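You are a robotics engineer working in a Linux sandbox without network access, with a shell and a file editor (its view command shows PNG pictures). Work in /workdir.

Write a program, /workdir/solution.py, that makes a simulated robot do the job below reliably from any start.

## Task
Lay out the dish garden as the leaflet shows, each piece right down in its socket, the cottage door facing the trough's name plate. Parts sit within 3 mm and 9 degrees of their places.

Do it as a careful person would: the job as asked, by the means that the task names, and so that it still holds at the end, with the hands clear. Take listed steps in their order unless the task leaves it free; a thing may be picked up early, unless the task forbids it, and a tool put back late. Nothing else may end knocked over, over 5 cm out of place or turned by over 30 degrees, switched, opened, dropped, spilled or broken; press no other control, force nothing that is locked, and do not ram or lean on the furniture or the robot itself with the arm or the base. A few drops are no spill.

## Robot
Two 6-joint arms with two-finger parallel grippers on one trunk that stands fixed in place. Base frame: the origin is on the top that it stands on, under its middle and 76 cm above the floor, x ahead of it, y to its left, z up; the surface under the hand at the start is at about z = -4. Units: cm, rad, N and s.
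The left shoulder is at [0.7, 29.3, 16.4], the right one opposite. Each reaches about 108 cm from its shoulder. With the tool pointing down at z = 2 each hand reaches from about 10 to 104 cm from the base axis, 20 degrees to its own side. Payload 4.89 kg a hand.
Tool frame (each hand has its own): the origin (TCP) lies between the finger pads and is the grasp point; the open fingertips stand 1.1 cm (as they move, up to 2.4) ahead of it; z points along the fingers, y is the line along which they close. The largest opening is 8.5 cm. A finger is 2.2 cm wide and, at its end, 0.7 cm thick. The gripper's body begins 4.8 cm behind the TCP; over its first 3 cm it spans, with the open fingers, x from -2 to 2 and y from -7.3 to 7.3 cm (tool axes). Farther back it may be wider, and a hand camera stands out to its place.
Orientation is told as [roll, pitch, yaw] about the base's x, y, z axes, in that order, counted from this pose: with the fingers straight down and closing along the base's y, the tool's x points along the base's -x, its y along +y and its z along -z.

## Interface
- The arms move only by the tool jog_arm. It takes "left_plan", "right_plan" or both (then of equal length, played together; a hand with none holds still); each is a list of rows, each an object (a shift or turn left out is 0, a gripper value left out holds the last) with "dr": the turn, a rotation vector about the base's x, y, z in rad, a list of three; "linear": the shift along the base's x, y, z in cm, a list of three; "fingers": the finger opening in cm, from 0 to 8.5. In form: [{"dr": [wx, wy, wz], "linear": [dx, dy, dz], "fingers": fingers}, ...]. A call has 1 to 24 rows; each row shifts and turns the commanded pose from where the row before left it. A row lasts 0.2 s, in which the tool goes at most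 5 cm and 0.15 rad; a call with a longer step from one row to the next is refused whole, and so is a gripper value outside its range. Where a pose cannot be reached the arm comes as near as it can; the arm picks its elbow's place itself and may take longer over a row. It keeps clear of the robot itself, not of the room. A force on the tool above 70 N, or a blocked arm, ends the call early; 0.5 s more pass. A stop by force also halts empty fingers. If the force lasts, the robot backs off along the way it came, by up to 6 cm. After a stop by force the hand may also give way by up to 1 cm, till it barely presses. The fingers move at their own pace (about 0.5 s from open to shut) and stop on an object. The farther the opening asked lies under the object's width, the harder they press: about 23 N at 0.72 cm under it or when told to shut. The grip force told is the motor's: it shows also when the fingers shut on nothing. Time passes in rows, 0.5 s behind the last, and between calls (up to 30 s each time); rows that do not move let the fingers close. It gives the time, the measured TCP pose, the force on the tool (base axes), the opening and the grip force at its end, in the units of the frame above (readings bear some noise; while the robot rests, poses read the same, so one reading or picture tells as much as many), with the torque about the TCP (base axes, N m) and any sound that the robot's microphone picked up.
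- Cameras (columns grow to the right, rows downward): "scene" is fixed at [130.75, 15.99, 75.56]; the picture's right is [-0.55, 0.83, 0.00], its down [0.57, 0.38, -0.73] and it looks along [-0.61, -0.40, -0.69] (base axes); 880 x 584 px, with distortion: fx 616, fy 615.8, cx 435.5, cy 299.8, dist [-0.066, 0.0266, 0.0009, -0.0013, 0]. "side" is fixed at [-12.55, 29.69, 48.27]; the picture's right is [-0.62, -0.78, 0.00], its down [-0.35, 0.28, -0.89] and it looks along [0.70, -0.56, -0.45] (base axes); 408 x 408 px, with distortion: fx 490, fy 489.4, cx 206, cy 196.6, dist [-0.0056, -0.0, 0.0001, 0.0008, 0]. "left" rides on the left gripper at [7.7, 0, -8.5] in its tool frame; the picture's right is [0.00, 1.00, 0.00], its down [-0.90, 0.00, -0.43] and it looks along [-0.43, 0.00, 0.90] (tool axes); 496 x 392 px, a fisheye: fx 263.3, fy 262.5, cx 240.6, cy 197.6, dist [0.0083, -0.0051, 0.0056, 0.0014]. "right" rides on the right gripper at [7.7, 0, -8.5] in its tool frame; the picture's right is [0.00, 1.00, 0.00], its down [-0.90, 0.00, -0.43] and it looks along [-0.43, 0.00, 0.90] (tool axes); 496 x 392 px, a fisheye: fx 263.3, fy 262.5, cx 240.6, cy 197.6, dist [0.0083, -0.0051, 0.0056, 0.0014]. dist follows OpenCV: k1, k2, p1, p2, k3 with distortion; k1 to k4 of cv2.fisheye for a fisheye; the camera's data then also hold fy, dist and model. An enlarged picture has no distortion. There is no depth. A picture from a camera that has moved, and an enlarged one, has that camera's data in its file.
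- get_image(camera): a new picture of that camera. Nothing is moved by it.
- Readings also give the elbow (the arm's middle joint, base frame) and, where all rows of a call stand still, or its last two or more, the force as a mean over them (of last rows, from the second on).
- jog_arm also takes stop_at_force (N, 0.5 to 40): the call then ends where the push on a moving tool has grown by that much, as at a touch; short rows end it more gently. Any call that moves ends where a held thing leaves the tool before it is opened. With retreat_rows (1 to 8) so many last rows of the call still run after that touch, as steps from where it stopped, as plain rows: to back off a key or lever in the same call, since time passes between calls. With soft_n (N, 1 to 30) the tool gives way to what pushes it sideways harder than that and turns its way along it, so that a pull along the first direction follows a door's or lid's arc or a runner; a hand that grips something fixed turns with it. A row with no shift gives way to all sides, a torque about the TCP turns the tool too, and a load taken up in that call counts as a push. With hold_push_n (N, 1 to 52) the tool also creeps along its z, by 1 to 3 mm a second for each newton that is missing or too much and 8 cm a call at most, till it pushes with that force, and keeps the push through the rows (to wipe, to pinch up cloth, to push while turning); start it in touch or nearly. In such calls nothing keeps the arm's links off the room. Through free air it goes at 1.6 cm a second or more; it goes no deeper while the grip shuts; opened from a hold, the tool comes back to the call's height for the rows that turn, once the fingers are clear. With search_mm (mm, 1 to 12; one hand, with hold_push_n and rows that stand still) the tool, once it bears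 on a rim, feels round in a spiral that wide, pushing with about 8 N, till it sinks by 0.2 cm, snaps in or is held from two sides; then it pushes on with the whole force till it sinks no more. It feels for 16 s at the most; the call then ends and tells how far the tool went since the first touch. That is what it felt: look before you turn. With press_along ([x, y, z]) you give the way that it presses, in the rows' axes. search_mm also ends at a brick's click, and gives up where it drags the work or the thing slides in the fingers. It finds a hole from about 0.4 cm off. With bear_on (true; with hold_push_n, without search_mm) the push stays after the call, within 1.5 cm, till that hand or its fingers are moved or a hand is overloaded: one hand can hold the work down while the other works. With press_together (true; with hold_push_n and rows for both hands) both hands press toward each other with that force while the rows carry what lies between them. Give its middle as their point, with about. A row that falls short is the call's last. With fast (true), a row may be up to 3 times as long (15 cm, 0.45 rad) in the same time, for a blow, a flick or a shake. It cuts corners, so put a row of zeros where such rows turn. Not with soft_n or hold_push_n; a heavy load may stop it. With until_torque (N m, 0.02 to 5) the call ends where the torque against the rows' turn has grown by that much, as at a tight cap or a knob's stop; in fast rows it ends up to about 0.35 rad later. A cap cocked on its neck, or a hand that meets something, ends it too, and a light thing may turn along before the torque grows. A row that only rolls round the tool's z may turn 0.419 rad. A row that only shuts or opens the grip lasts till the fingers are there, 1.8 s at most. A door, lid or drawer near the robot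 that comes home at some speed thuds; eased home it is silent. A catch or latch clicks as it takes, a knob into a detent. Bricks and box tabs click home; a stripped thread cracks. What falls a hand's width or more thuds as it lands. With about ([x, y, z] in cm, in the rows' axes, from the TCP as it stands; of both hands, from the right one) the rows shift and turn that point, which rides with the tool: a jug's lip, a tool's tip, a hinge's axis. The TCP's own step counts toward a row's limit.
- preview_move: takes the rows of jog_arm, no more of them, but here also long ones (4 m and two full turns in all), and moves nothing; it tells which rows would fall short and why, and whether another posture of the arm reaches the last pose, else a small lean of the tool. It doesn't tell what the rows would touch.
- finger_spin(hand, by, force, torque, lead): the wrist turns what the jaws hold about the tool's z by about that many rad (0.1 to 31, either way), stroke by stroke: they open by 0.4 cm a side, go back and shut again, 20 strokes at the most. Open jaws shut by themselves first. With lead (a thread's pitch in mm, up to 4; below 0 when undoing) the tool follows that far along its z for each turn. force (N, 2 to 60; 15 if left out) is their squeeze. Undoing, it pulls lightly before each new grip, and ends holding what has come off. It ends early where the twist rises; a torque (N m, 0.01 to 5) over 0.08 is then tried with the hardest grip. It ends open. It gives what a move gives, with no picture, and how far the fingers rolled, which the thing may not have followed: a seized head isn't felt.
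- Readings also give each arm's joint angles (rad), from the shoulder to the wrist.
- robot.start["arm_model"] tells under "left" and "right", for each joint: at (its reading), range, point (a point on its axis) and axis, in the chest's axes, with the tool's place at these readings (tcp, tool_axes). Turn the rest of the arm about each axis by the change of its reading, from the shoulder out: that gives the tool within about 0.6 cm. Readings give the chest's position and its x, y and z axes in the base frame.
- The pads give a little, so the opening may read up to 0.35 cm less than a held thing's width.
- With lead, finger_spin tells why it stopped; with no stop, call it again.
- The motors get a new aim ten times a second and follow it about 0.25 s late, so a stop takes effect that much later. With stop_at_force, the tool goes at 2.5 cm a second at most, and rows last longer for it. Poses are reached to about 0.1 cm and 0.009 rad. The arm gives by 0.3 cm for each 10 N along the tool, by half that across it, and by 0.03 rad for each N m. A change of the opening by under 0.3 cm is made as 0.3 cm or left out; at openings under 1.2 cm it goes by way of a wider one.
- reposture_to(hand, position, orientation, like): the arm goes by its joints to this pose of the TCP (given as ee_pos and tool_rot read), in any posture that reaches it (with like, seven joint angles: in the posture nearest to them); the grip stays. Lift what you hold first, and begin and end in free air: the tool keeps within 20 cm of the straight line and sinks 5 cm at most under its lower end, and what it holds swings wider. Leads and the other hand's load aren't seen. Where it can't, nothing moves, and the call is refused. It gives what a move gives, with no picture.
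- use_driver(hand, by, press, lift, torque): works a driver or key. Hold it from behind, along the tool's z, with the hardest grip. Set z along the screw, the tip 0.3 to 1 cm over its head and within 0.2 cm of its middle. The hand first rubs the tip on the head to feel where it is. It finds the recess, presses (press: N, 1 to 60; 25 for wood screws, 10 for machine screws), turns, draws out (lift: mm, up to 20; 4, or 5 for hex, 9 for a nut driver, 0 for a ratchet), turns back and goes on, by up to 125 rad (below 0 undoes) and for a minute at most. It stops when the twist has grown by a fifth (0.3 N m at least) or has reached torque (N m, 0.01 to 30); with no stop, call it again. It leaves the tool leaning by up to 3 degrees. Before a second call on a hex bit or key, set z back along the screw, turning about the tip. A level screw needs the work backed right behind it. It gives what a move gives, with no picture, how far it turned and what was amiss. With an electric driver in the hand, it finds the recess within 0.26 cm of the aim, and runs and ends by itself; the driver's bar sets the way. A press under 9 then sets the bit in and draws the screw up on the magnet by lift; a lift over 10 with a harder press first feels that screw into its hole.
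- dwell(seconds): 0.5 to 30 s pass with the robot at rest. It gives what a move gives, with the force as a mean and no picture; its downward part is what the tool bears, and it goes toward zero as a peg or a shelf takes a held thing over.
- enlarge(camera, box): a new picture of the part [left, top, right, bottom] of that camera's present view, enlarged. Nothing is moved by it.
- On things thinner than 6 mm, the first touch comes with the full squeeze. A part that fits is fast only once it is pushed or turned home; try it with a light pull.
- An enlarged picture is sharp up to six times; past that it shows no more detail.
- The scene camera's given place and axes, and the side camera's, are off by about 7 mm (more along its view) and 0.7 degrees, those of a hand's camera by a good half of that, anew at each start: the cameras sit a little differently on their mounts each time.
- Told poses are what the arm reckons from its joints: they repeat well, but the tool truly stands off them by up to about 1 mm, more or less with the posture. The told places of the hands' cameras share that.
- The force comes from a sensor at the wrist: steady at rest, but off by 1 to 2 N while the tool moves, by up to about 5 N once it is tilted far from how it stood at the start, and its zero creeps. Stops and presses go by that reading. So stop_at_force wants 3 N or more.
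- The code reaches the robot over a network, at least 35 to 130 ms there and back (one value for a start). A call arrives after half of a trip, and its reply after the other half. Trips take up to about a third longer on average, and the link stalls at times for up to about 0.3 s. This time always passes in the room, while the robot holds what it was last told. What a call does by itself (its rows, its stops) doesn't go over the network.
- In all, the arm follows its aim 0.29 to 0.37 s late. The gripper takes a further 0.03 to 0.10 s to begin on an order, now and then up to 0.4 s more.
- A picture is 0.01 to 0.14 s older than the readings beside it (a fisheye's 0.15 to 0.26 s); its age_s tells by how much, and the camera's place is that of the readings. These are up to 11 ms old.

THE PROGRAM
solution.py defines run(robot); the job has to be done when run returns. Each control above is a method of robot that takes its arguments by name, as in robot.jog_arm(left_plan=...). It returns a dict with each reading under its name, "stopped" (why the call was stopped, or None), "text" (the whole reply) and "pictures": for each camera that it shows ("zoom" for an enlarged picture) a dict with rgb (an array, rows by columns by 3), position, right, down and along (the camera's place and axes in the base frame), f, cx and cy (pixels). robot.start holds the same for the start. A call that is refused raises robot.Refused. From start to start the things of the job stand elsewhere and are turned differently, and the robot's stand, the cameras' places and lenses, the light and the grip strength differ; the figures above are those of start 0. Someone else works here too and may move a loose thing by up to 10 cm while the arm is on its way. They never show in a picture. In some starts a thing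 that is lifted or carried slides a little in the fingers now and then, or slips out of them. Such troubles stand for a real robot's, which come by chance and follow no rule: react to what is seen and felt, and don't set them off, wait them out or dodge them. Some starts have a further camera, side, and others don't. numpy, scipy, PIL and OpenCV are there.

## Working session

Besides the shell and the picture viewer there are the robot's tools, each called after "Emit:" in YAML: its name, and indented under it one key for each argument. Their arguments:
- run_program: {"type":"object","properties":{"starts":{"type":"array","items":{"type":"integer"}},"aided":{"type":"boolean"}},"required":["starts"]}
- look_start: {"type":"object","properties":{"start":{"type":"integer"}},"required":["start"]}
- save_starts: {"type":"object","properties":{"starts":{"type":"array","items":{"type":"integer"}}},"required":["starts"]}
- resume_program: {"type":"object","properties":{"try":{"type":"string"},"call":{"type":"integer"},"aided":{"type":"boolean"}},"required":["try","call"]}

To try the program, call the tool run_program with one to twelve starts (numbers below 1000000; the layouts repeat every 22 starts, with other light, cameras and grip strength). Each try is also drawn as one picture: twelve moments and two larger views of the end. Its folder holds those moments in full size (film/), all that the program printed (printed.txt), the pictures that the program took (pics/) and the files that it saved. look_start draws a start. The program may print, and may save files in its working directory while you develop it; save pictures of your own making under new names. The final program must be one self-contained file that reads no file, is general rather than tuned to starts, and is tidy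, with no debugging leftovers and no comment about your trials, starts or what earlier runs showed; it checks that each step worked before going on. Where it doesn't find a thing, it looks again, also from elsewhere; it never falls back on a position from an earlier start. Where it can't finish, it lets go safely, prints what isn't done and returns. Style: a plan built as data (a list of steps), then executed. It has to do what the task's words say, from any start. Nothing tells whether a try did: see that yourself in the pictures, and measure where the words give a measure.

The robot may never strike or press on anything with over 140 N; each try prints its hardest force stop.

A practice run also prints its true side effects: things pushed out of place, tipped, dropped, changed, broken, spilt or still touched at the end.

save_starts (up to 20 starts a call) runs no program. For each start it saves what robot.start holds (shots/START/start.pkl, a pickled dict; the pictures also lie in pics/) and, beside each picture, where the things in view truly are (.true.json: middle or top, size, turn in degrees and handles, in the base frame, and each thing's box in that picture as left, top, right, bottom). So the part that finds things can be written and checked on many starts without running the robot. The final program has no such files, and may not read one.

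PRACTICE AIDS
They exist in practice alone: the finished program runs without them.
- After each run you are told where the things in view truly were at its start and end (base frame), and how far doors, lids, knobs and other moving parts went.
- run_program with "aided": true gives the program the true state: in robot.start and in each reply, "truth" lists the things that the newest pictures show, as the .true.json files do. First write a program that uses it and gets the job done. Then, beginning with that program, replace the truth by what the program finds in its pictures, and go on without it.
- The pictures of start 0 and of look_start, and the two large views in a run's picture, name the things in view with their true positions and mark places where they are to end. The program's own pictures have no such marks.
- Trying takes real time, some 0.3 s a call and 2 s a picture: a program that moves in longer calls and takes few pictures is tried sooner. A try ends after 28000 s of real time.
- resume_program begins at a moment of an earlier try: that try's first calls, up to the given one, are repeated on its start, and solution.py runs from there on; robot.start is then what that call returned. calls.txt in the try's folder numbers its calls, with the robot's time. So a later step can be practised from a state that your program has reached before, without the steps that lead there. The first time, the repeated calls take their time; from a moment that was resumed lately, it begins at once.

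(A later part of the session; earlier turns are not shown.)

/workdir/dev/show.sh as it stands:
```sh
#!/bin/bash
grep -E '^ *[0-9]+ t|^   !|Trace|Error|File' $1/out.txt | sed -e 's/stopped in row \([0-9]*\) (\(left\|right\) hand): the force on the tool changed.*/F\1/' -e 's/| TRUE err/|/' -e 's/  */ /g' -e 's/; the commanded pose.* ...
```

```bash
cd /workdir && for s in 0 8 14 17 21; do echo "== $s"; bash dev/show.sh runs/018_start$s 190 | grep -v ' found ' | grep -B3 -A6 -E 'SETBACK|^ *!' | cut -c1-170 | head -60; done
```

```text
== 0
 21 t84 c40 move fern right fetch w2.40 cost 1.1 tilts 40/40 cam low tip-foot [0.15 0.71 1.83] 
 22 t94 c43 confirm fern q 0.84 foot [ 24.51 -18.54 -2.93] tilt 85.1 yaw -144 True | [ 0.17 -0.09 -0.18] tilt 85 yaw -37.0 foot -5.3
 23 t94 c43 move fern right fetch w2.40 cost 1.1 tilts 40/40 cam low tip-foot [0.15 0.71 1.83] 
 ! 45 None {'the right forearm leant on something, up to 6 N': ''}
 24 t104 c47 gripped 3.40 2.40 [0.6, 0.4, 0.5] 
 25 t144 c62 study fern q 0.78 foot [-13.22 23.94 -2.85] tilt 85.2 yaw -169 | [ 0.01 -0. -0.11] tilt 85 yaw -150.0 foot -5.3
 26 t144 c62 move echeveria right seat w2.40 cost 2.3 tilts 30/30 cam low tip-foot [ 0.37 -0.37 1.98] 
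 27 t156 c65 confirm echeveria q 0.92 foot [-38.67 -19.06 -4. ] tilt 0.0 yaw -3 S True | [0.04 0.15 0. ] tilt 0 yaw -36.0 foot -4.0
 28 t156 c65 move echeveria right seat w2.40 cost 2.0 tilts 30/30 cam low tip-foot [-0. -0.32 2.33] 
 29 t165 c69 gripped 2.52 2.40 [0.3, 0.1, 0.4] 
--
 56 t331 c157 move cottage roof right seat w5.40 cost 1.9 tilts 30/30 cam low tip-foot [0. 0.97 1.02] 
 57 t339 c161 gripped 5.41 5.40 [0.9, -0.2, 0.9] 
 58 t360 c170 sight cottage roof q 0.78 foot [ 8.86 -4.55 4.89] tilt 1.3 yaw 0 moved [ 0.02 -0.04 0.01] 0.91 | [-0.07 0.05 -0.06] tilt 1 yaw 180.0 foot 4.9 REG [('track',
 ! 173 F14
 59 t366 c173 touch [0.03 0.07 0.03] [-0.1, -0.3, 0.4] True 
 ! 174 None {'the right forearm leant on something, up to 8 N': ''}
 ! 175 None {'the right forearm leant on something, up to 6 N': ''}
 60 t369 c177 check cottage roof q 0.83 foot [ 8.71 -4.41 3.3 ] tilt 0.2 yaw -0 off [ 0. 0.07 -0. ] | [ 0.02 -0. -0.05] tilt 0 yaw 180.0 foot 3.3 REG [('track', 0.85), ('
 61 t369 c177 move chimney right seat w1.40 cost 2.8 tilts 20/20 cam up tip-foot [-0.56 0. 2.91] 
 62 t380 c181 confirm chimney q 0.92 foot [-44.52 -4.37 -2.8 ] tilt 0.0 yaw 82 S True | [-0.01 0.04 0. ] tilt 0 yaw -9.0 foot -2.8
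 63 t380 c181 move chimney right seat w1.40 cost 2.5 tilts 20/20 cam up tip-foot [0. 0.56 2.91] 
 64 t388 c185 gripped 1.39 1.40 [0.2, -0.4, 1.0] 
 ! 188 stopped in row 16 (right hand): the held thing left the tool
 65 t395 c188 SETBACK chimney it slipped out of the fingers 
 67 t413 c201 study chimney q 0.74 foot [-33.13 25.71 -3.47] tilt 83.9 yaw 160 | [0.04 0.04 0.01] tilt 84 yaw 165.0 foot -4.2
 68 t413 c201 move chimney left seat w1.40 cost 3.6 tilts 24/60 cam up tip-foot [-0.05 -0. 3.42] 
 69 t424 c206 confirm chimney q 0.92 foot [-33.25 25.71 -3.5 ] tilt 84.2 yaw 164 True | [-0.08 0.05 -0.03] tilt 84 yaw 165.0 foot -4.2
 70 t424 c206 move chimney left seat w1.40 cost 3.3 tilts 24/60 cam up tip-foot [-0.05 -0. 3.42] 
 71 t433 c210 gripped 1.39 1.40 [0.1, 0.3, 0.7] 
 72 t447 c218 sight chimney q 0.90 foot [ 7.43 -4.33 7.35] tilt 1.1 yaw 0 moved [-0.07 0.14 -0.15] 1.18 | [0.07 0.08 0.04] tilt 1 yaw 2.0 foot 7.3 REG [('track', 0.83), (
--
128 t828 c403 gripped 0.48 0.44 [-0.7, -0.7, 0.0] 
129 t841 c411 sight fence q 0.74 foot [9.91 6.76 1.51] tilt 0.6 yaw -0 moved [-0.05 0.07 -0.04] 0.92 | [-0. -0.01 -0.09] tilt 0 yaw -180.0 foot 1.6 REG [('track', 0.73), 
130 t847 c414 touch [-0.04 -0.02 0.94] [0.4, 0.2, -0.3] True 
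 ! 415 stopped in row 3 (right hand): it sank and bears again, or is held from two sides
131 t854 c415 search [-0.09 -0.15 -0.04] [-0.2, -0.1, 2.0] clock: 853.7 left_ee_pos: [46.39, 53.37, 24.92] left_tool_rot: [0.002, 0.002, 0.595] left_ 
132 t857 c419 check fence q 0.80 foot [ 9.91 6.72 -0.62] tilt 0.0 yaw 0 off [-0.03 0.02 -0.02] | [-0.02 0.04 -0.01] tilt 0 yaw -180.0 foot -0.6 REG [('track', 0.8), ('s',
133 t857 c419 move lantern post left seat w1.20 cost 1.6 tilts 20/20 cam low tip-foot [-0.32 -0.56 2.83] 
134 t875 c425 confirm lantern post q 0.95 foot [-25.93 -3.78 -2.8 ] tilt 0.0 yaw 0 S True | [-0.06 0.14 -0.05] tilt 0 yaw -140.0 foot -2.8
135 t875 c425 move lantern post left seat w1.20 cost 1.2 tilts 20/20 cam low tip-foot [-0.32 -0.56 2.83] 
136 t884 c429 gripped 1.19 1.20 [1.5, -0.4, -0.7] 
== 8
102 t708 c330 confirm well q 0.87 foot [-47.01 -20.28 -4. ] tilt 0.1 yaw 109 S True | [ 0.01 0.04 -0.05] tilt 0 yaw -71.0 foot -4.0
103 t708 c330 move well left seat w3.00 cost 0.7 tilts 30/30 cam low tip-foot [-0. 0.45 3.57] 
104 t716 c334 gripped 3.00 3.00 [-1.1, -0.2, 0.3] 
 ! 337 stopped in row 4 (left hand): the held thing left the tool
105 t721 c337 SETBACK well it slipped out of the fingers 
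107 t727 c342 move well left seat w3.00 cost 1.1 tilts 20/20 cam up tip-foot [0. 0.31 3.5 ] 
108 t732 c345 confirm well q 0.68 foot [-43.55 -20.01 -4. ] tilt 0.1 yaw 114 S False | [ 0.08 0. -0.05] tilt 0 yaw -66.0 foot -4.0
109 t739 c350 study well q 0.77 foot [-43.54 -19.97 -3.99] tilt 0.2 yaw 114 S | [ 0.08 0.04 -0.04] tilt 0 yaw -66.0 foot -4.0
110 t739 c350 move well left seat w3.00 cost 1.1 tilts 20/20 cam up tip-foot [0. 0.31 3.5 ] 
111 t744 c353 confirm well q 0.69 foot [-43.55 -20.02 -3.99] tilt 0.1 yaw 114 S True | [ 0.07 0. -0.04] tilt 0 yaw -66.0 foot -4.0
112 t744 c353 move well left seat w3.00 cost 1.0 tilts 20/20 cam up tip-foot [0. 0.31 3.5 ] 
--
163 t1066 c522 sight firebox q 0.91 foot [-10.53 5.75 4.35] tilt 9.0 yaw -170 moved [-0.33 -0.05 -0.18] 9.01 | [-0.12 0.02 0.04] tilt 1 yaw 49.0 foot 4.3 REG [('track', 0
164 t1068 c525 sight firebox q 0.90 foot [-10.04 5.91 4.66] tilt 1.2 yaw -170 moved [0.02 0.02 0. ] 1.16 | [-0.14 0.12 0.06] tilt 10 yaw 49.0 foot 4.4 REG [('r', 0.27, [0
165 t1073 c528 touch [-0.04 -0.05 0.8 ] [0.3, 1.8, 1.6] True 
 ! 529 stopped in row 3 (right hand): it sank and bears again, or is held from two sides
166 t1086 c529 search [-0.37 0.1 0.13] [1.0, 1.6, 2.3] clock: 1085.8 left_ee_pos: [46.35, 53.34, 24.89] left_tool_rot: [0.0, 0.002, 0.6] left_for 
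167 t1089 c533 check firebox q 0.94 foot [-10.1 5.85 3.04] tilt 0.5 yaw 0 off [-0. 0.06 0.04] | [0.02 0.06 0.04] tilt 0 yaw 47.0 foot 3.0 REG [('track', 0.71), ('s', 0.71
168 t1089 c533 move lantern roof left seat w3.40 cost 2.0 tilts 10/10 cam low tip-foot [ 0.15 -0.57 0.5 ] 
169 t1102 c537 confirm lantern roof q 0.84 foot [-26.21 12.5 -2.81] tilt 0.0 yaw 0 S True | [ 0.02 0.02 -0.01] tilt 0 yaw 60.0 foot -2.8
170 t1102 c537 move lantern roof left seat w3.40 cost 1.7 tilts 10/10 cam low tip-foot [ 0.15 -0.57 0.5 ] 
171 t1110 c541 gripped 3.40 3.40 [0.2, 0.6, 0.3] 
== 14
 65 t443 c191 gripped 4.42 4.40 [0.3, 0.6, 0.4] 
 66 t460 c200 sight cottage roof q 0.73 foot [ 8.57 -4.55 4.98] tilt 0.7 yaw -2 moved [-0.04 0.06 0.13] 1.60 | [-0.05 0.08 0.04] tilt 1 yaw 179.0 foot 4.9 REG [('track', 
 67 t465 c203 touch [ 0.03 -0.04 0.76] [1.1, 0.7, 1.7] True 
 ! 204 stopped in row 3 (right hand): it sank and bears again, or is held from two sides
 68 t469 c204 search [0.08 0.04 0.03] [0.2, 0.6, 2.6] clock: 469.0 left_ee_pos: [46.37, 53.49, 25.07] left_tool_rot: [0.002, 0.0, 0.604] left_fo 
 69 t472 c208 check cottage roof q 0.91 foot [ 8.72 -4.56 3.3 ] tilt 0.3 yaw -0 off [ 0.08 0.03 -0. ] | [-0.01 -0.04 -0.05] tilt 0 yaw 180.0 foot 3.3 REG [('track', 0.9),
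 70 t472 c208 move chimney right seat w1.40 cost 2.1 tilts 0/0 cam up tip-foot [ 0. -0. 2.7] 
 71 t478 c211 confirm chimney q 0.86 foot [-36.07 14.06 -2.81] tilt 0.0 yaw 3 S True | [-0. 0.19 -0. ] tilt 0 yaw 93.0 foot -2.8
 72 t478 c211 move chimney right seat w1.40 cost 1.8 tilts 0/0 cam up tip-foot [-0. 0. 2.7] 
 73 t486 c215 gripped 1.44 1.40 [0.3, -0.1, 0.3] 
== 17
 72 t455 c224 confirm beehive q 0.87 foot [25.67 2.73 -2.81] tilt 0.0 yaw 18 S True | [-0.09 0.18 0.04] tilt 0 yaw -63.0 foot -2.8
 73 t455 c224 move beehive right seat w2.60 cost 2.7 tilts 40/40 cam low tip-foot [ 0.79 -0.21 1.99] 
 74 t464 c228 gripped 2.52 2.60 [-1.7, 2.1, 1.5] 
 ! 230 stopped in row 4 (right hand): the held thing left the tool
 75 t467 c230 SETBACK beehive it slipped out of the fingers 
 77 t475 c235 move beehive right seat w2.60 cost 2.8 tilts 40/40 cam low tip-foot [ 0.71 -0.41 1.99] 
 78 t483 c239 confirm beehive q 0.91 foot [25.73 2.89 -2.81] tilt 0.0 yaw 0 S True | [-0.04 0.14 0.04] tilt 0 yaw -59.0 foot -2.8
 79 t483 c239 move beehive right seat w2.60 cost 2.8 tilts 40/40 cam low tip-foot [ 0.58 -0.58 1.99] 
 80 t492 c243 gripped 2.48 2.60 [-1.9, 0.8, 2.5] 
 81 t503 c250 sight beehive q 0.78 foot [-10.62 -0.15 1.41] tilt 1.1 yaw -90 moved [ 0.01 -0.1 -0.09] 1.28 | [-0.02 0.01 -0.04] tilt 2 yaw -149.0 foot 1.4 REG [('track', 
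 82 t510 c253 touch [-0.03 -0.02 0.01] [-1.1, -1.9, 1.6] True 
--
 92 t581 c286 confirm well q 0.73 foot [-46.82 -19.88 -2.6 ] tilt 90.2 yaw 7 True | [ 0.05 -0.05 0.09] tilt 90 yaw 7.0 foot -4.0
 93 t581 c286 move well left fetch w2.60 cost 0.9 tilts 40/40 cam low tip-foot [-0.75 -0.17 2.97] 
 94 t591 c290 gripped 5.92 2.60 [-0.3, -0.2, 3.0] 
 ! 294 stopped in row 4 (left hand): the held thing left the tool
 95 t602 c294 SETBACK well it slipped out of the fingers 
 97 t614 c304 study well q 0.71 foot [-30.83 -13.55 -1.29] tilt 87.3 yaw 138 | [-0.05 -0.11 0.24] tilt 87 yaw -45.0 foot -3.0
 98 t614 c304 move well left seat w2.60 cost 1.7 tilts 37/50 cam up tip-foot [ 0.58 -0. 2.8 ] 
 99 t620 c307 confirm well q 0.82 foot [-30.87 -13.49 -1.34] tilt 87.2 yaw 138 True | [-0.09 -0.05 0.19] tilt 87 yaw -45.0 foot -3.0
100 t620 c307 move well left seat w2.60 cost 1.6 tilts 37/50 cam up tip-foot [ 0.58 -0. 2.8 ] 
101 t628 c311 gripped 2.60 2.60 [0.1, 1.5, 0.3] 
102 t644 c319 sight well q 0.78 foot [4.97 1.73 1.48] tilt 0.5 yaw 0 moved [ 0.22 -0.02 -0.09] 0.62 | [ 0.19 -0.02 0.13] tilt 0 yaw -180.0 foot 1.4 REG [('track', 0.8), (
== 21
 44 t300 c128 gripped 2.36 2.40 [1.9, -2.2, 5.9] 
 45 t316 c136 sight fern q 0.80 foot [ 2.17 -5.69 1.7 ] tilt 3.3 yaw -98 moved [ 0.17 -0.22 0.25] 3.16 | [ 0.29 -0.21 0.04] tilt 5 yaw 7.0 foot 1.5 REG [('track', 0.93), 
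 46 t322 c139 touch [0. 0.01 1.05] [1.4, -1.7, 2.4] True 
 ! 140 stopped in row 3 (left hand): it sank and bears again, or is held from two sides
 47 t328 c140 search [-0.02 -0.18 -0.02] [0.8, -2.1, 3.6] clock: 327.7 left_ee_pos: [76.81, -28.43, 3.39] left_tool_rot: [-0.061, -0.696, -1.513] le 
 48 t331 c144 check fern q 0.75 foot [ 1.99 -5.49 -0.61] tilt 0.2 yaw -0 off [-0.01 0.01 -0.01] | [ 0.24 -0.12 0.04] tilt 0 yaw 10.0 foot -0.6 REG [('track', 0.93), ('s',
 49 t331 c144 move cottage right seat w4.60 cost 2.8 tilts 0/0 cam low tip-foot [-0. -0. 2.] 
 50 t350 c150 confirm cottage q 0.77 foot [-39.96 -20.59 -4.01] tilt 0.1 yaw -98 S True | [-0.01 -0.02 -0.01] tilt 0 yaw 83.0 foot -4.0
 51 t350 c150 move cottage right seat w4.60 cost 2.3 tilts 0/0 cam low tip-foot [-0. -0. 2.] 
 52 t359 c154 gripped 4.60 4.60 [-1.0, 1.0, 0.2] 
--
115 t728 c357 confirm fence q 0.92 foot [-39.32 1.82 -2.8 ] tilt 0.0 yaw -0 S True | [ 0.02 -0.11 0. ] tilt 0 yaw -180.0 foot -2.8
116 t728 c357 move fence left seat w0.44 cost 1.4 tilts 30/30 cam low tip-foot [-0.97 0. 2.12] 
117 t736 c361 gripped 0.48 0.44 [-1.0, 2.3, -0.5] 
 ! 364 stopped in row 8 (left hand): the held thing left the tool
118 t742 c364 SETBACK fence it slipped out of the fingers 
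120 t760 c375 study fence q 0.78 foot [-31.26 1.88 -2.45] tilt 90.0 yaw 13 | [ 0.05 -0.1 0.05] tilt 90 yaw -167.0 foot -2.8
121 t760 c375 move fence left stage w4.60 cost 7.7 tilts 20/70 cam up tip-foot [-0. 0.12 2.49] 
122 t770 c379 confirm fence q 0.91 foot [-31.32 1.92 -2.44] tilt 89.9 yaw 13 True | [-0.02 -0.06 0.06] tilt 90 yaw -167.0 foot -2.8
123 t770 c379 move fence left stage w4.60 cost 7.3 tilts 20/70 cam up tip-foot [-0. 0.12 2.49] 
124 t778 c383 gripped 4.60 4.60 [-1.6, 0.1, 0.7] 
125 t793 c390 sight fence q 0.61 foot [-14.12 24.97 -3.04] tilt 0.7 yaw -46 moved [-0.02 -0.06 -0.08] 0.98 | [ 0.04 -0.05 0.06] tilt 0 yaw 134.0 foot -3.1
--
160 t1075 c520 confirm lantern roof q 0.81 foot [-50.81 16.69 -3.21] tilt 29.3 yaw 127 True | [ 0.04 -0.01 -0.05] tilt 29 yaw -164.0 foot -4.2
161 t1075 c520 move lantern roof right seat w3.40 cost 1.0 tilts 1/30 cam low tip-foot [ 0.67 -0.43 0.22] 
162 t1084 c524 gripped 3.36 3.40 [-1.0, 0.5, 0.8] 
 ! 528 stopped in row 8 (right hand): the held thing left the tool
163 t1095 c528 SETBACK lantern roof it slipped out of the fingers 
165 t1101 c533 move lantern roof left seat w3.40 cost 2.0 tilts 10/10 cam low tip-foot [ 0.51 -0.3 0.5 ] 
166 t1113 c537 confirm lantern roof q 0.75 foot [-23.7 13.86 -2.8 ] tilt 0.0 yaw 1 S True | [ 0.15 -0.08 -0. ] tilt 0 yaw 49.0 foot -2.8
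167 t1113 c537 move lantern roof left seat w3.40 cost 1.6 tilts 10/10 cam low tip-foot [ 0.51 -0.3 0.5 ] 
168 t1122 c541 gripped 2.36 3.40 [-0.1, -0.3, 1.0] 
169 t1122 c541 SETBACK lantern roof the fingers closed on nothing 
171 t1127 c546 move lantern roof left seat w3.40 cost 1.7 tilts 10/10 cam low tip-foot [ 0.3 -0.51 0.5 ] 
172 t1133 c549 confirm lantern roof q 0.81 foot [-26.35 4.14 -2.8 ] tilt 0.0 yaw 7 S True | [ 0.1 -0.09 0. ] tilt 0 yaw 55.0 foot -2.8
173 t1133 c549 move lantern roof left seat w3.40 cost 1.6 tilts 10/10 cam low tip-foot [ 0.3 -0.51 0.5 ] 
174 t1142 c553 gripped 3.36 3.40 [-0.2, -0.1, 1.8] 
175 t1149 c560 sight lantern roof q 0.51 foot [-10.01 5.79 6.27] tilt 0.3 yaw 15 moved [ 0.05 0.02 -0.01] 0.35 | [ 0.13 -0.15 -0.03] tilt 0 yaw 63.0 foot 6.3 REG [('track
176 t1155 c563 touch [ 0.02 -0. 0. ] [-0.2, 0.3, 2.2] True 
```

```bash
cd /workdir && grep -h 'leant' runs/*/out.txt | cut -c1-140 | head; grep -l 'leant' runs/*/out.txt; sed -n '44,47p;173,177p' runs/018_start0/calls.txt | cut -c1-400; cat src/c_space.py
```

```text
STOP stopped in row 6 (right hand): the arm was blocked (forearm on something outside); the commanded pose is now the measured one ['the rig
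STOP None ['the right forearm leant on something, up to 46 N']
STOP stopped in row 2 (right hand): the arm was blocked (forearm on something outside); the commanded pose is now the measured one ['the rig
STOP stopped in row 3 (right hand): the arm was blocked (forearm on something outside); the commanded pose is now the measured one [('the ri
STOP stopped in row 3 (right hand): the arm was blocked (forearm on something outside); the commanded pose is now the measured one [('the ri
STOP None [('the right forearm leant on something, up to 57 N', '')] {'right': array([-0.653, -0.201,  2.761,  3.848,  0.997,  0.   ]), 'lef
   ! 262 None {'the right forearm leant on something, up to 32 N': ''}
   ! 265 None {'the right forearm leant on something, up to 33 N': ''}
0.25 -0.095 {'the right forearm leant on something, up to 58 N': ''} stopped in row 2 (right hand): the arm was blocked (forearm on somethin
0.5 -0.08 {'the right forearm leant on something, up to 78 N': ''} stopped in row 2 (right hand): the arm was blocked (forearm on something 
runs/006_start0/out.txt
runs/006_start17/out.txt
runs/011_start0/out.txt
runs/013_start6/out.txt
runs/014_start6/out.txt
runs/016_start6/out.txt
runs/018_start0/out.txt
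runs/018_start5/out.txt
44 96.5 s jog_arm
45 101.0 s jog_arm
46 102.1 s jog_arm
47 103.8 s jog_arm
173 366.2 s jog_arm
174 367.5 s jog_arm
175 369.0 s jog_arm
176 369.1 s enlarge
177 369.3 s enlarge
# ---------------------------------------------------------------- the room and ways through it

# The trough's frame has its origin under the trough's middle at z = 0, and its y points to the name plate.
# The trough and its board can slide; the room's frame is where the trough's frame is first seen.
TABLE_Z, BOARD_Z, MOSS_Z = -4.0, -2.8, 0.6
TABLE_X, TABLE_Y = (-58.4, 32.1), (-37.0, 43.4)
BOARD_X, BOARD_Y = (-52.2, 26.5), (-15.9, 15.9)
TROUGH_X, TROUGH_Y, TROUGH_TOP = (-13.9, 13.9), (-9.4, 9.4), 1.0
FURNITURE = {
    "wall": block((-230, 170), (-70, -37.0), (-80, 200)),
    "low shelf": block((-49.4, 42), (-70, -15.33), (55.3, 150)),
    "high shelf": block((-230, -48.8), (-70, -15.53), (66.8, 150)),
    "bracket": block((-2.5, 2.5), (-6, 20.9), (0, 14), pose([-85.35, -34.73, 53.65], spin(0.5 * X))),
    "robot's table": block((-140, -60.7), (-35, 120), (-80, 0)),
    "things behind the robot": block((-140, -91), (-35, 120), (0, 28)),
    "counter": block((34.5, 100), (-40, 26), (-80, 10.7)),
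    "things on the counter": block((37, 100), (-40, 30), (5, 17)),
    "leaflet": block((-33.3, 8.8), (0, 30.5), (0, 8), pose([0, -15.9, -4], spin(2.085 * X))),
    "leaflet stand": block((-33.3, 8.8), (-37, -23.6), (-4, 9)),
}
CLUTTER_TOP = 3.6
CLUTTER = block(TABLE_X, TABLE_Y, (-80, CLUTTER_TOP))
OVER_TABLE = block((TABLE_X[0] + 2, TABLE_X[1] - 2), (TABLE_Y[0], TABLE_Y[1] - 4), (-80, 20))
# The right elbow passes under the wall bracket only folded and swung toward the wall.
ELBOW_GATE = np.array([
    [-0.25, -0.60, 2.70, 2.75, 1.2, 0], [-0.52, -0.40, 2.76, 3.30, 1.0, 0], [-0.63, -0.29, 2.76, 3.75, 1.0, 0],
    [-0.65, -0.20, 2.76, 3.85, 1.0, 0], [-0.56, -0.11, 2.76, 3.85, 1.0, 0], [-0.30, 0.00, 2.70, 3.70, 1.0, 0],
    [0.15, 0.08, 2.35, 2.75, 1.3, 0],
])
RESTS = {"right": np.array([0.9, 0.4, 0.7, 1.6, 1.57, 0]), "left": np.array([-0.6, -0.2, 2.0, 1.8, 1.57, 0])}
RAISING = np.array([0, -0.5, -0.5, -1, 0, 0])
MARGIN, ARM_MARGIN = 0.7, 3.0


class Space:
    """Knows what stands where, and finds joint paths that keep clear of it."""

    def __init__(self):
        self.room, self.trough = np.eye(4), np.eye(4)
        self.postures = {}
        self.riding = {side: coarse_hand_balls(WIDEST) for side in SIDES}
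        self.loaded = None
        self.tall = []
        self.random = np.random.default_rng(0)

    def furniture(self):
        return placed(FURNITURE.values(), self.room) + MAST

    def link_room(self, side, q, count=LINK_START[4]):
        """Room to spare between an arm's first `count` balls and all that stands about, and between hand and arm."""
        centres, radii = arm_balls(side, q, self.riding[side])
        first, hand, own = LINK_START[1], LINK_START[4] + 2, LINK_START[2] + 9
        solids = self.furniture() + placed([CLUTTER], self.room) + self.tall
        gaps = distance_to(solids, centres[:, first:count], 5.0 + radii.max()) - radii[first:count]
        to_itself = ball_gaps(centres[:, hand:], radii[hand:], centres[:, :own], radii[:own])
        return np.minimum(gaps.min(1) - MARGIN, to_itself - 2 * MARGIN)

    def mate_room(self, side, q, mate_posture):
        mate = mate_of(side)
        return ball_gaps(*arm_balls(side, q, self.riding[side]), *arm_balls(mate, mate_posture, self.riding[mate])) - ARM_MARGIN

    def working_room(self, side, q, count=LINK_START[4]):
        """Room to spare for an arm while the other one rests."""
        return np.minimum(self.link_room(side, q, count), self.mate_room(side, q, RESTS[mate_of(side)]))

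    def travel_room(self, side, q):
        """Room to spare for a whole arm, which travels above all that is on the table and keeps its load over it."""
        room = np.minimum(self.link_room(side, q, None), self.mate_room(side, q, self.postures[mate_of(side)]))
        if side == self.loaded:
            room = np.minimum(room, -distance_to(placed([OVER_TABLE], self.room), tool_at(side, q)[:, :3, 3]))
        return room

    def is_open(self, side, a, b, allowance=()):
        """Whether the straight joint move from a to b is clear.

        `allowance` lists (posture, lack) pairs: postures that are short of room already, from which
        the arm may move off as long as that gets no worse.
        """
        q = np.linspace(a, b, 2 + int(joint_distance(a, b) / 1.5))
        for part in (q[::5], q):
            room = self.travel_room(side, part)
            need = np.zeros(len(part))
            for posture, lack in allowance:
                need = np.minimum(need, lack - 0.1 + 0.04 * joint_distance(part, posture))
            if np.any(room < need) or np.any(wrist_reach(part) < 7):
                return False
        return True

    def route(self, side, goal, effort=400):
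        """Joint postures from the present one to the goal, joined by clear straight moves, or None."""
        start = self.postures[side]
        allowance = [(q, self.travel_room(side, q)[0]) for q in (start, goal)]
        allowance = [(q, lack) for q, lack in allowance if lack < 0]

        def is_open(a, b):
            return self.is_open(side, a, b, allowance)

        if is_open(start, goal):
            return [start, goal]
        path = self._swing_out(start, goal, is_open) or self._search(start, goal, is_open, effort)
        return path and self._shorten(path, is_open)

    @staticmethod
    def _swing_out(start, goal, is_open):
        """The shortest clear path of the usual shapes, which raise the hand and swing the turret out on their way."""
        paths = [[start, *(np.r_[max(q[0], pan), q[1:]] + rise * RAISING for q in start + np.outer(shares, goal - start)), goal]
                 for rise in (0, 0.05, 0.12, 0.25) for pan in (-2, *np.arange(0.15, 1, 0.1))
                 for shares in ([0.25], [0.5], [0.75], [0, 0.5], [0.25, 0.75], [0.5, 1], [0, 1])]
        lengths = [joint_distance(np.array(path[1:]), np.array(path[:-1])).sum() for path in paths]
        for index in np.unique(np.round(lengths, 3), return_index=True)[1]:
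            path = paths[index]
            if all(in_limits(q) and is_open(q, q) for q in path[1:-1]) and all(map(is_open, path, path[1:])):
                return path
        return None

    def _search(self, start, goal, is_open, effort):
        """Grows a tree of clear moves from each end until the two meet."""
        trees = [[start], [goal]], [[-1], [-1]]
        for attempt in range(effort):
            mine = attempt % 2
            aim = start + (goal - start) * self.random.uniform() + self.random.normal(size=6) * [.4, .25, .35, .5, .3, .3]
            aim = np.clip(aim, JOINT_LOW, JOINT_HIGH)
            for which in (mine, 1 - mine):
                nodes, parents = trees[0][which], trees[1][which]
                nearest = int(np.argmin(joint_distance(np.array(nodes), aim)))
                span = max(joint_distance(nodes[nearest], aim), 1e-6)
                reach = [share for share in (1.0, 12 / span, 4 / span) if share <= 1]
                tip = next((q for q in (nodes[nearest] + share * (aim - nodes[nearest]) for share in reach)
                            if is_open(nodes[nearest], q)), None)
                if tip is None:
                    break
                nodes.append(tip)
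                parents.append(nearest)
                if which != mine and np.allclose(tip, aim):
                    halves = [self._branch(trees[0][k], trees[1][k]) for k in (0, 1)]
                    return halves[0][::-1] + halves[1][1:]
                aim = tip
        return None

    @staticmethod
    def _branch(nodes, parents):
        branch, index = [], len(nodes) - 1
        while index >= 0:
            branch.append(nodes[index])
            index = parents[index]
        return branch

    @staticmethod
    def _shorten(path, is_open):
        short, index = [path[0]], 0
        while index < len(path) - 1:
            index = next(k for k in range(len(path) - 1, index, -1) if k == index + 1 or is_open(path[index], path[k]))
            short.append(path[index])
        return short


def mate_of(side):
    return SIDES[1 - SIDES.index(side)]


def joint_distance(a, b):
    """Roughly how far the arm's parts travel between two postures."""
    return np.linalg.norm((a - b) * JOINT_WEIGHT, axis=-1)


def in_limits(q):
    return bool(np.all((q > JOINT_LOW) & (q < JOINT_HIGH)))


def wrist_reach(q):
    """How far the wrist stands out from the turret; near zero the turret's angle is undefined."""
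    lift, bend = q[..., 1], q[..., 1] + q[..., 2]
    return UPPER_ARM * np.sin(lift) + FOREARM * np.sin(bend) + WRIST_LINK * np.cos(bend - q[..., 3])


def tool_attitudes(yaws, tilts, headings):
    """Tool axes for every yaw, with the fingers leaning by every tilt toward every heading."""
    leans = [np.zeros(3)] + [tilt * np.array([np.sin(h), -np.cos(h), 0]) for tilt in tilts for h in headings]
    return (spin(leans)[:, None] @ spin(np.outer(yaws, Z))[None] @ TOOL_DOWN).reshape(-1, 3, 3)


VIEW_ATTITUDES = tool_attitudes(np.arange(-165, 180, 30) * DEG, np.array([20, 40, 55]) * DEG, np.arange(0, 360, 45) * DEG)
VIEW_RAYS = unit([[np.tan(side), -np.tan(up), 1] for side in (-0.35, 0, 0.35) for up in (0.12, 0.42)])


def viewing_postures(space, side, target, direction, distance):
    """Clear postures in which the hand camera sees the target from about that direction, best first."""
    rays = carry(pose(rotation=CAMERA_IN_TOOL[:3, :3]), VIEW_RAYS)
    target_in_tool = CAMERA_IN_TOOL[:3, 3] + distance * rays
    axes = np.repeat(VIEW_ATTITUDES, len(rays), axis=0)
    offsets = np.tile(target_in_tool, (len(VIEW_ATTITUDES), 1))
    tools = pose(target - (axes @ offsets[..., None])[..., 0], axes)
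    q, reachable = joints_for(side, tools)
    eyes = carry(tools, CAMERA_IN_TOOL[:3, 3])
    miss = angle_between(eyes - target, direction)
    cost = miss + joint_distance(q, space.postures[side]) / 250
    order = np.flatnonzero(reachable & (miss < 0.6))
    order = order[np.argsort(cost[order])]
    for first in range(0, len(order), 40):
        batch = order[first:first + 40]
        for index in batch[space.working_room(side, q[batch], None) > 0.4]:
            sight = np.linspace(eyes[index], target, 16)[:-2]
            if distance_to(space.furniture(), sight).min() > 1.0:
                yield q[index]
```

```bash
cd /workdir && cat src/b_arm.py; sed -n 1,75p src/h_bench.py; cat dev/lib.py
```

```text
# ---------------------------------------------------------------- the arms and hands

SIDES = ("right", "left")
MIRROR = {"right": np.eye(4), "left": np.diag([1.0, -1, 1, 1])}
TOOL_DOWN = np.diag([-1.0, 1, -1])
SHOULDER = np.array([6.0, -42.0, 16.41])
UPPER_ARM, FOREARM, WRIST_OFFSET, WRIST_LINK, HAND_LENGTH = 42.5, 39.2, 13.4, 10.0, 24.2
JOINT_LOW = np.array([-1.2, -1.0, 0.10, -1.05, 0.40, -3.02])
JOINT_HIGH = np.array([1.7, 1.80, 2.768, 4.60, 2.74, 3.02])
JOINT_WEIGHT = np.array([70.0, 70, 45, 25, 25, 9])
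CAMERA_IN_TOOL = pose([7.686, 0, -8.472], spin(-0.4449 * Y) @ spin(np.pi / 2 * Z))
WIDEST = 8.5


def link_frames(q):
    """Frames of turret, upper arm, forearm, wrist and tool of the right arm at joints q (n x 6)."""
    pan, lift, elbow, pitch, lean, roll = np.atleast_2d(q).T[..., None]
    turret = pose(SHOULDER, spin(pan * Z))
    upper = turret @ pose(rotation=spin(lift * Y))
    fore = upper @ pose([0, 0, UPPER_ARM], spin(elbow * Y))
    wrist = fore @ pose([0, WRIST_OFFSET, FOREARM], spin(-pitch * Y))
    flange = wrist @ pose([WRIST_LINK, 0, 0], spin((np.pi / 2 - lean) * X) @ spin(-roll * Z))
    return turret, upper, fore, wrist, flange @ pose([0, 0, -HAND_LENGTH], TOOL_DOWN)


def tool_at(side, q):
    return MIRROR[side] @ link_frames(q)[-1] @ MIRROR[side]


def joints_for(side, tools):
    """Joints that put the tool at these poses with the elbow up, and which poses are in reach."""
    tools = MIRROR[side] @ np.reshape(tools, (-1, 4, 4)) @ MIRROR[side]
    axes = tools[:, :3, :3] @ TOOL_DOWN
    x, y, z = (tools[:, :3, 3] + HAND_LENGTH * axes[:, :, 2] - SHOULDER).T
    out = np.sqrt(np.maximum(x * x + y * y - WRIST_OFFSET ** 2, 0))
    pan = np.arctan2(y, x) - np.arctan2(WRIST_OFFSET, out)
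    axes = spin(-pan[:, None] * Z) @ axes
    lean = np.arccos(np.clip(-axes[:, 1, 2], -1, 1))
    slope = np.arctan2(axes[:, 0, 2], axes[:, 2, 2])
    roll = -np.arctan2(axes[:, 1, 0], axes[:, 1, 1])
    r, z = out - WRIST_LINK * np.cos(slope), z + WRIST_LINK * np.sin(slope)
    bend = (r * r + z * z - UPPER_ARM ** 2 - FOREARM ** 2) / (2 * UPPER_ARM * FOREARM)
    elbow = np.arccos(np.clip(bend, -1, 1))
    lift = np.arctan2(r, z) - np.arctan2(FOREARM * np.sin(elbow), UPPER_ARM + FOREARM * np.cos(elbow))
    q = np.stack([pan, lift, elbow, lift + elbow - slope, lean, roll], axis=1)
    return q, (out > 8) & np.all((q > JOINT_LOW) & (q < JOINT_HIGH), axis=1)


def chain(a, b, count):
    """Balls (x, y, z, radius) in a row."""
    return np.linspace(a, b, count)


LINK_BALLS = (
    chain([0, 0, -10, 7], [0, 0, 1.5, 6.5], 3),
    np.vstack([chain([0, 8, 0, 6.2], [0, 16, 0, 6.2], 3), chain([0, 13.8, 7, 5.8], [0, 13.8, 36, 5.6], 7),
               chain([0, 8, 42.5, 6.2], [0, 16, 42.5, 6.2], 3)]),
    np.vstack([chain([0, 1.6, 0.9, 5.8], [0, 0.7, 9, 5.5], 4), chain([0, 0.7, 13, 5.3], [0, 0.7, 35, 4.4], 7),
               chain([0, -0.2, 39.2, 4.2], [0, 6, 39.2, 4.3], 3)]),
    np.vstack([chain([-2.8, 0, 0, 4.4], [6, 0, 0, 4.2], 4), [[0, -4, 0, 4.2]]]),
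    chain([0, 0, -26.2, 4.4], [0, 0, -12.5, 4.1], 6),
)
BODY_BALLS = np.vstack([
    chain([0, -2.1, -7.4, 2.3], [0, 2.1, -7.4, 2.3], 3), [[0, 0, -6.3, 2.1]],
    [[x, y, -10.6, 1.5] for x, y in 2.5 * np.c_[np.cos(np.arange(8) * np.pi / 4), np.sin(np.arange(8) * np.pi / 4)]],
    [[-4.8, y, z, 1.35] for y in (-0.95, 0.95) for z in (-9.1, -11.3)],
    [[x, y, z, 1.0] for y in (-0.75, 0.75) for x, z in ((8.3, -8.9), (9.3, -10.3), (7.1, -9.5), (7.8, -11.1))],
    [[5.3, 0, -11.6, 1.2]],
])


def fingertip(opening):
    """How far the fingertips stand ahead of the TCP."""
    return np.sqrt(5.75 ** 2 - (opening / 2 - 0.57) ** 2) - 3.3


def finger_balls(opening):
    """Both fingers as balls: small ones along the edges of the pads, larger ones for the linkage."""
    face, tip = opening / 2, fingertip(opening)
    edge = [(x, tip - 0.1) for x in (-1.0, -0.5, 0, 0.5, 1.0)]
    edge += [(x, tip - back) for x in (-1.0, 1.0) for back in (0.7, 1.4, 2.2, 3.0, 3.7)]
    balls = [[x, face + y, z, 0.1] for x, z in edge for y in (0.1, 0.6)]
    balls += [[x, face + 1.0, tip - back, 0.4] for x in (-0.4, 0.4) for back in (1.0, 1.8, 2.6, 3.4)]
    for x in (-0.85, 0.85):
        balls += chain([x, face + 0.75, tip - 4.5, 0.75], [1.4 * x, 1.4, -7.6, 0.8], 4).tolist()
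        balls += chain([x, face + 2.55, tip - 5.1, 0.8], [x, 6.0, -6.9 - 0.2 * opening, 0.85], 4).tolist()
    balls = np.array(balls)
    return np.vstack([balls, balls * [1, -1, 1, 1]])


def hand_balls(opening):
    return np.vstack([finger_balls(opening), BODY_BALLS])


def coarse_hand_balls(opening):
    """A few balls that enclose the hand, for travel."""
    face, tip = opening / 2, fingertip(opening)
    finger = np.array([[0, face + 0.6, tip - 0.9, 1.5], [0, face + 0.6, tip - 2.8, 1.5],
                       [0, face + 1.7, tip - 4.9, 2.1], [0, 5.0, -7.3, 2.7]])
    body = [[0, 0, -7.8, 3.6], [-4.5, 0, -10.2, 3.0], [8.1, 0, -9.9, 2.4]]
    return np.vstack([finger, finger * [1, -1, 1, 1], body])


def arm_balls(side, q, extra=np.zeros((0, 4))):
    """Centres (n x balls x 3) and radii of an arm, followed by further balls that ride on the tool."""
    frames = link_frames(q)
    parts = [carry(MIRROR[side] @ frame, balls[:, :3]) for frame, balls in zip(frames, LINK_BALLS)]
    parts.append(carry(MIRROR[side] @ frames[-1] @ MIRROR[side], extra[:, :3]))
    return np.concatenate(parts, axis=1), np.concatenate([balls[:, 3] for balls in LINK_BALLS + (extra,)])


LINK_START = np.cumsum([0] + [len(balls) for balls in LINK_BALLS])
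MAST = [block((-2, 2), (-2, 2), (0, 120)), block((-5, 6), (-5, 5), (0, 13))]


def ball_gaps(centres, radii, others, other_radii):
    """Smallest gap between two sets of balls, for each of n postures."""
    square = (np.sum(centres ** 2, -1)[..., None] + np.sum(others ** 2, -1)[..., None, :]
              - 2 * centres @ np.swapaxes(others, -1, -2))
    return (np.sqrt(np.maximum(square, 0)) - radii[:, None] - other_radii).min(axis=(-1, -2))
# ---------------------------------------------------------------- the trough, its board, and what hides them

ROUND_SOCKETS = [(-10.8, -5.6, 1.2), (-6.0, -5.5, 1.2), (2.0, -5.5, 1.2), (-10.6, 0.0, 0.5), (-5.2, 1.2, 0.3),
                 (-0.4, 1.2, 0.3), (11.0, 1.4, 0.35), (-10.1, 5.8, 0.5), (-5.6, 6.2, 0.35),
                 (1.8, 6.6, 0.3), (5.8, 6.6, 0.3), (8.0, 6.6, 0.3), (12.0, 6.6, 0.3)]
SQUARE_SOCKETS = [(8.7, -4.5, 2.31, 1.81), (4.7, 1.7, 1.31, 1.31)]
RING_Z, RING_WIDTH = 0.665, 0.383
# The blocks on the board that the kit came in: middle, half sizes and top.
HOLDERS = [(-47.25, -12.5, 1.15, 1.15, -1.8), (-39.25, -12.5, 2.0, 2.0, -2.0), (-47.25, 1.9, 3.25, 0.86, -1.8),
           (-39.25, 1.9, 2.86, 0.86, -1.8), (-39.25, -5.2, 2.86, 0.86, -1.8), (-39.25, 9.0, 1.85, 1.85, -2.0),
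           (-31.25, 9.0, 0.97, 0.97, -1.8), (-31.25, 1.9, 1.15, 1.15, -1.8), (-31.25, -5.2, 0.97, 0.97, -1.8),
           (20.8, 9.0, 1.15, 1.15, -1.8), (20.8, -5.2, 1.85, 1.85, -2.0), (20.8, -12.5, 1.85, 1.85, -2.0)]
TABLE = block(TABLE_X, TABLE_Y, (-80, TABLE_Z))
BELOW_SOCKETS = block(TROUGH_X, TROUGH_Y, (-9, -0.4))
TRAY = [block(BOARD_X, BOARD_Y, (-9, BOARD_Z)), block(TROUGH_X, TROUGH_Y, (-9, MOSS_Z)),
        *[block((x - 0.35, x + 0.35), TROUGH_Y, (-9, TROUGH_TOP)) for x in (-13.55, 13.55)],
        *[block(TROUGH_X, (y - 0.35, y + 0.35), (-9, TROUGH_TOP)) for y in (-9.05, 9.05)],
        *[block((x - a, x + a), (y - b, y + b), (-9, top)) for x, y, a, b, top in HOLDERS]]


def ring_parts():
    parts = []
    for paint, grown, zs in (("ring", RING_WIDTH, (RING_Z - 0.004, RING_Z)), ("moss", 0, (RING_Z - 0.002, RING_Z + 0.002))):
        parts += [lathe(paint, [(r + grown, z) for z in zs], (x, y), 16 if r < 1 else 24) for x, y, r in ROUND_SOCKETS]
        parts += [stack(paint, [(a + grown, b + grown, z) for z in zs], (x, y)) for x, y, a, b in SQUARE_SOCKETS]
    return parts


def shape_of(solids, plain):
    signs = np.array([[i, j, k] for i in (-1, 1) for j in (-1, 1) for k in (-1, 1)])
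    return Shape([Part("wood", carry(solid.frame, signs * solid.half)) for solid in solids], plain)


def hull_of(balls):
    ways = unit([[i, j, k] for i in (-1, 0, 1) for j in (-1, 0, 1) for k in (-1, 0, 1) if (i + j + k) % 2])
    return Part("wood", (balls[:, None, :3] + 1.15 * balls[:, None, 3:] * ways).reshape(-1, 3))


RINGS = Shape(ring_parts())
TRAY_SHAPE = shape_of(TRAY, True)
SCREENS = [shape_of([FURNITURE["leaflet"], FURNITURE["leaflet stand"]], False), shape_of([FURNITURE["counter"]], True)]
LINK_SHAPES = [Shape([hull_of(balls[k:k + 4]) for k in range(0, len(balls) - 1, 3)]) for balls in LINK_BALLS]


@lru_cache(maxsize=None)
def finger_shape(opening):
    face, tip = opening / 2, fingertip(opening)
    finger = [cuboid("wood", (-1.15, 1.15), (face, face + 0.8), (tip - 3.8, tip)),
              stack("wood", [(0.8, 0.35, tip - 0.4), (0.9, 0.75, tip - 1.6), (0.9, 0.75, tip - 4)], (0, face + 0.8)),
              hull_of(finger_balls(opening)[38:54])]
    return Shape(finger + [Part("wood", part.corners * [1, -1, 1]) for part in finger])


def arm_blockers(side, q, tool, opening, own_camera):
    """The shapes of an arm; for the camera that rides on it, only its fingers matter."""
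    fingers = [(finger_shape(round(opening, 1)), tool)]
    if own_camera:
        return fingers
    links = [(shape, MIRROR[side] @ frame[0]) for shape, frame in zip(LINK_SHAPES, link_frames(q))]
    return fingers + links + [(HAND_SHAPE, tool)]


HAND_SHAPE = Shape([hull_of(BODY_BALLS)])


def within(points, xs, ys, border=0.0):
    return ((np.abs(points[..., 0] - np.mean(xs)) < np.ptp(xs) / 2 + border)
            & (np.abs(points[..., 1] - np.mean(ys)) < np.ptp(ys) / 2 + border))


def impassable(space):
    """The solids that no piece can be inside of."""
    return space.furniture() + placed([TABLE], space.room) + placed([TRAY[0], BELOW_SOCKETS], space.trough)


import glob,os,sys
os.environ.setdefault('OPENBLAS_NUM_THREADS','1')
for _f in sorted(glob.glob('/workdir/src/[a-z]_*.py')): exec(compile(open(_f).read(),_f,'exec'))
import pickle,json,time
sys.path.insert(0,'/workdir/dev')
from mont import mont
np.set_printoptions(precision=2,suppress=True,linewidth=160)
def start(i): return pickle.load(open(f'/workdir/shots/{i}/start.pkl','rb'))
def truth(i):
    T={}
    for f in glob.glob(f'/workdir/shots/{i}/pics/000_*.true.json'):
        for th in json.load(open(f))['things']: T[(th['name'],tuple(th['centre']))]=th
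    return list(T.values())
def stand(i):
    f=[t['centre'] for t in truth(i) if t['name']=='picket fence']; f=np.mean(f,0); return np.round(f[:2]-[40.5,-20.95])
def logs(runs=(0,17,3,21,14,5),tag='012'):
    out=[]
    for i in runs:
        for e in pickle.load(open(f'/workdir/runs/{tag}_start{i}/log.pkl','rb')): e['start']=i; out.append(e)
    return out
def draw(view,items,scale=1,reach=None):
    im=cv2.resize(view.rgb[...,::-1],None,fx=scale,fy=scale,interpolation=cv2.INTER_AREA if scale<1 else cv2.INTER_CUBIC).copy()
    for sh,fr in items:
        e=visible_edges(sh,fr,view,0.08)
        for p in e.pixels: cv2.circle(im,tuple(np.round(((p+.5)*scale-.5)*8).astype(int)),6,(0,255,0),-1,cv2.LINE_AA,3)
    return im
TNAME={'plug echeveria':'echeveria','plug nerve plant':'nerve plant','plug fern':'fern','cottage':'cottage','cottage roof':'cottage roof','cottage chimney':'chimney','straw beehive':'beehive','garden bridge':'bridge','wishing well':'well','red':'red toadstool','yellow':'yellow toadstool','picket fence':'fence','lantern post':'lantern post','lantern firebox':'firebox','lantern roof':'lantern roof'}

O=np.array([79.8,-19.275,0])
def undist(cam,p,zoom=1):
    K=np.array([[p['f'],0,p['cx']-.5],[0,p.get('fy',p['f']),p['cy']-.5],[0,0,1]]); K2=K.copy(); K2[1,1]=K[0,0]
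    im=cv2.undistort(np.ascontiguousarray(p['rgb']),K,np.array(p['dist'],float),None,K2); q=dict(p); q['rgb']=im; return View.of(cam,q)
def blockers_of(state,cam):
    out=[]
    for h in SIDES:
        T=pose(state[h+'_ee_pos'],Rotation.from_euler('xyz',state[h+'_tool_rot']).as_matrix()@TOOL_DOWN)
        out+=arm_blockers(h,np.delete(state[h+'_joint angles'],2),T,state[h+'_opening'],h==cam)
    return out
def kname(t): return TNAME.get(t['name'],'toadstool')
def new_pieces(): return [Piece(k) for k in KINDS.values()]+[Piece(KINDS['fence'])]
def compare(p,T):
    """error of piece against the truth list"""
    if p.frame is None: return None
    c=[t for t in T if kname(t)==p.kind.name or (kname(t)=='toadstool' and 'toadstool' in p.kind.name)]
    t=min(c,key=lambda t:np.linalg.norm(t['centre']-p.middle)); mid=carry(p.frame,[0,0,t['size'][2]/2])
    dy=(yaw_of(p.frame)/DEG-t['yaw']-180); per=360/max(p.kind.repeats,1); dy=(dy+per/2)%per-per/2 if p.kind.repeats and t['tilt']<30 else 0
    return mid-t['centre'],tilt_of(p.frame)/DEG,t['tilt'],dy
def logviews(i,cal):
    T,c=cal[i]; cams={n:Camera(n,*c[n]) for n in c}; L=logs([i])
    for e in L: e['view']=View.of(cams[e['cam']],e['pic'],blockers_of(e['state'],e['cam'])+fixed(T,T))
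    return T,L
def note(*a,**k): pass
PLAN=LEAFLET
def fixed(T,room): return [(TRAY_SHAPE,T)]+[(s,room) for s in SCREENS]
def space_at(T):
    sp=Space(); sp.room[:]=T; sp.trough[:]=T; return sp
def load_note(run,n):
    d=pickle.load(open(glob.glob(f'/workdir/runs/{run}/n{n:03d}_*.pkl')[0],'rb')); T=d['trough']; vs=[]
    for v in d['views']:
        cam=Camera(v['cam'],v['mount'],v['cast'])
        vs.append(View(cam,cv2.imdecode(v['png'],1),v['told'],v['focal'],v['centre'],blockers_of(v['state'],v['cam'])+fixed(T,d.get('room',T)),v.get('slack',.2 if v['cam']=='scene' else .06)))
    d['vs']=vs; d['space']=space_at(T); d['space'].room[:]=d.get('room',T); return d
def pic_view(run,n,cam,blockers):
    p=json.load(open(f'/workdir/runs/{run}/pics/{n:03d}_zoom.json')); p['rgb']=cv2.imread(f'/workdir/runs/{run}/pics/{n:03d}_zoom.png')[...,::-1]
    return View.of(cam,p,blockers)
def true_err(kind,frame,T):
    c=[t for t in T if kname(t)==kind.name or (kname(t)=='toadstool' and 'toadstool' in kind.name and 'toad' in t['name'])]
    if not c or frame is None: return None
    t=min(c,key=lambda t:np.linalg.norm(t['centre']-carry(frame,kind.shape.middle)))
    return carry(frame,[0,0,t['size'][2]/2])-t['centre'],round(tilt_of(frame)/DEG,1),t['tilt']
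```

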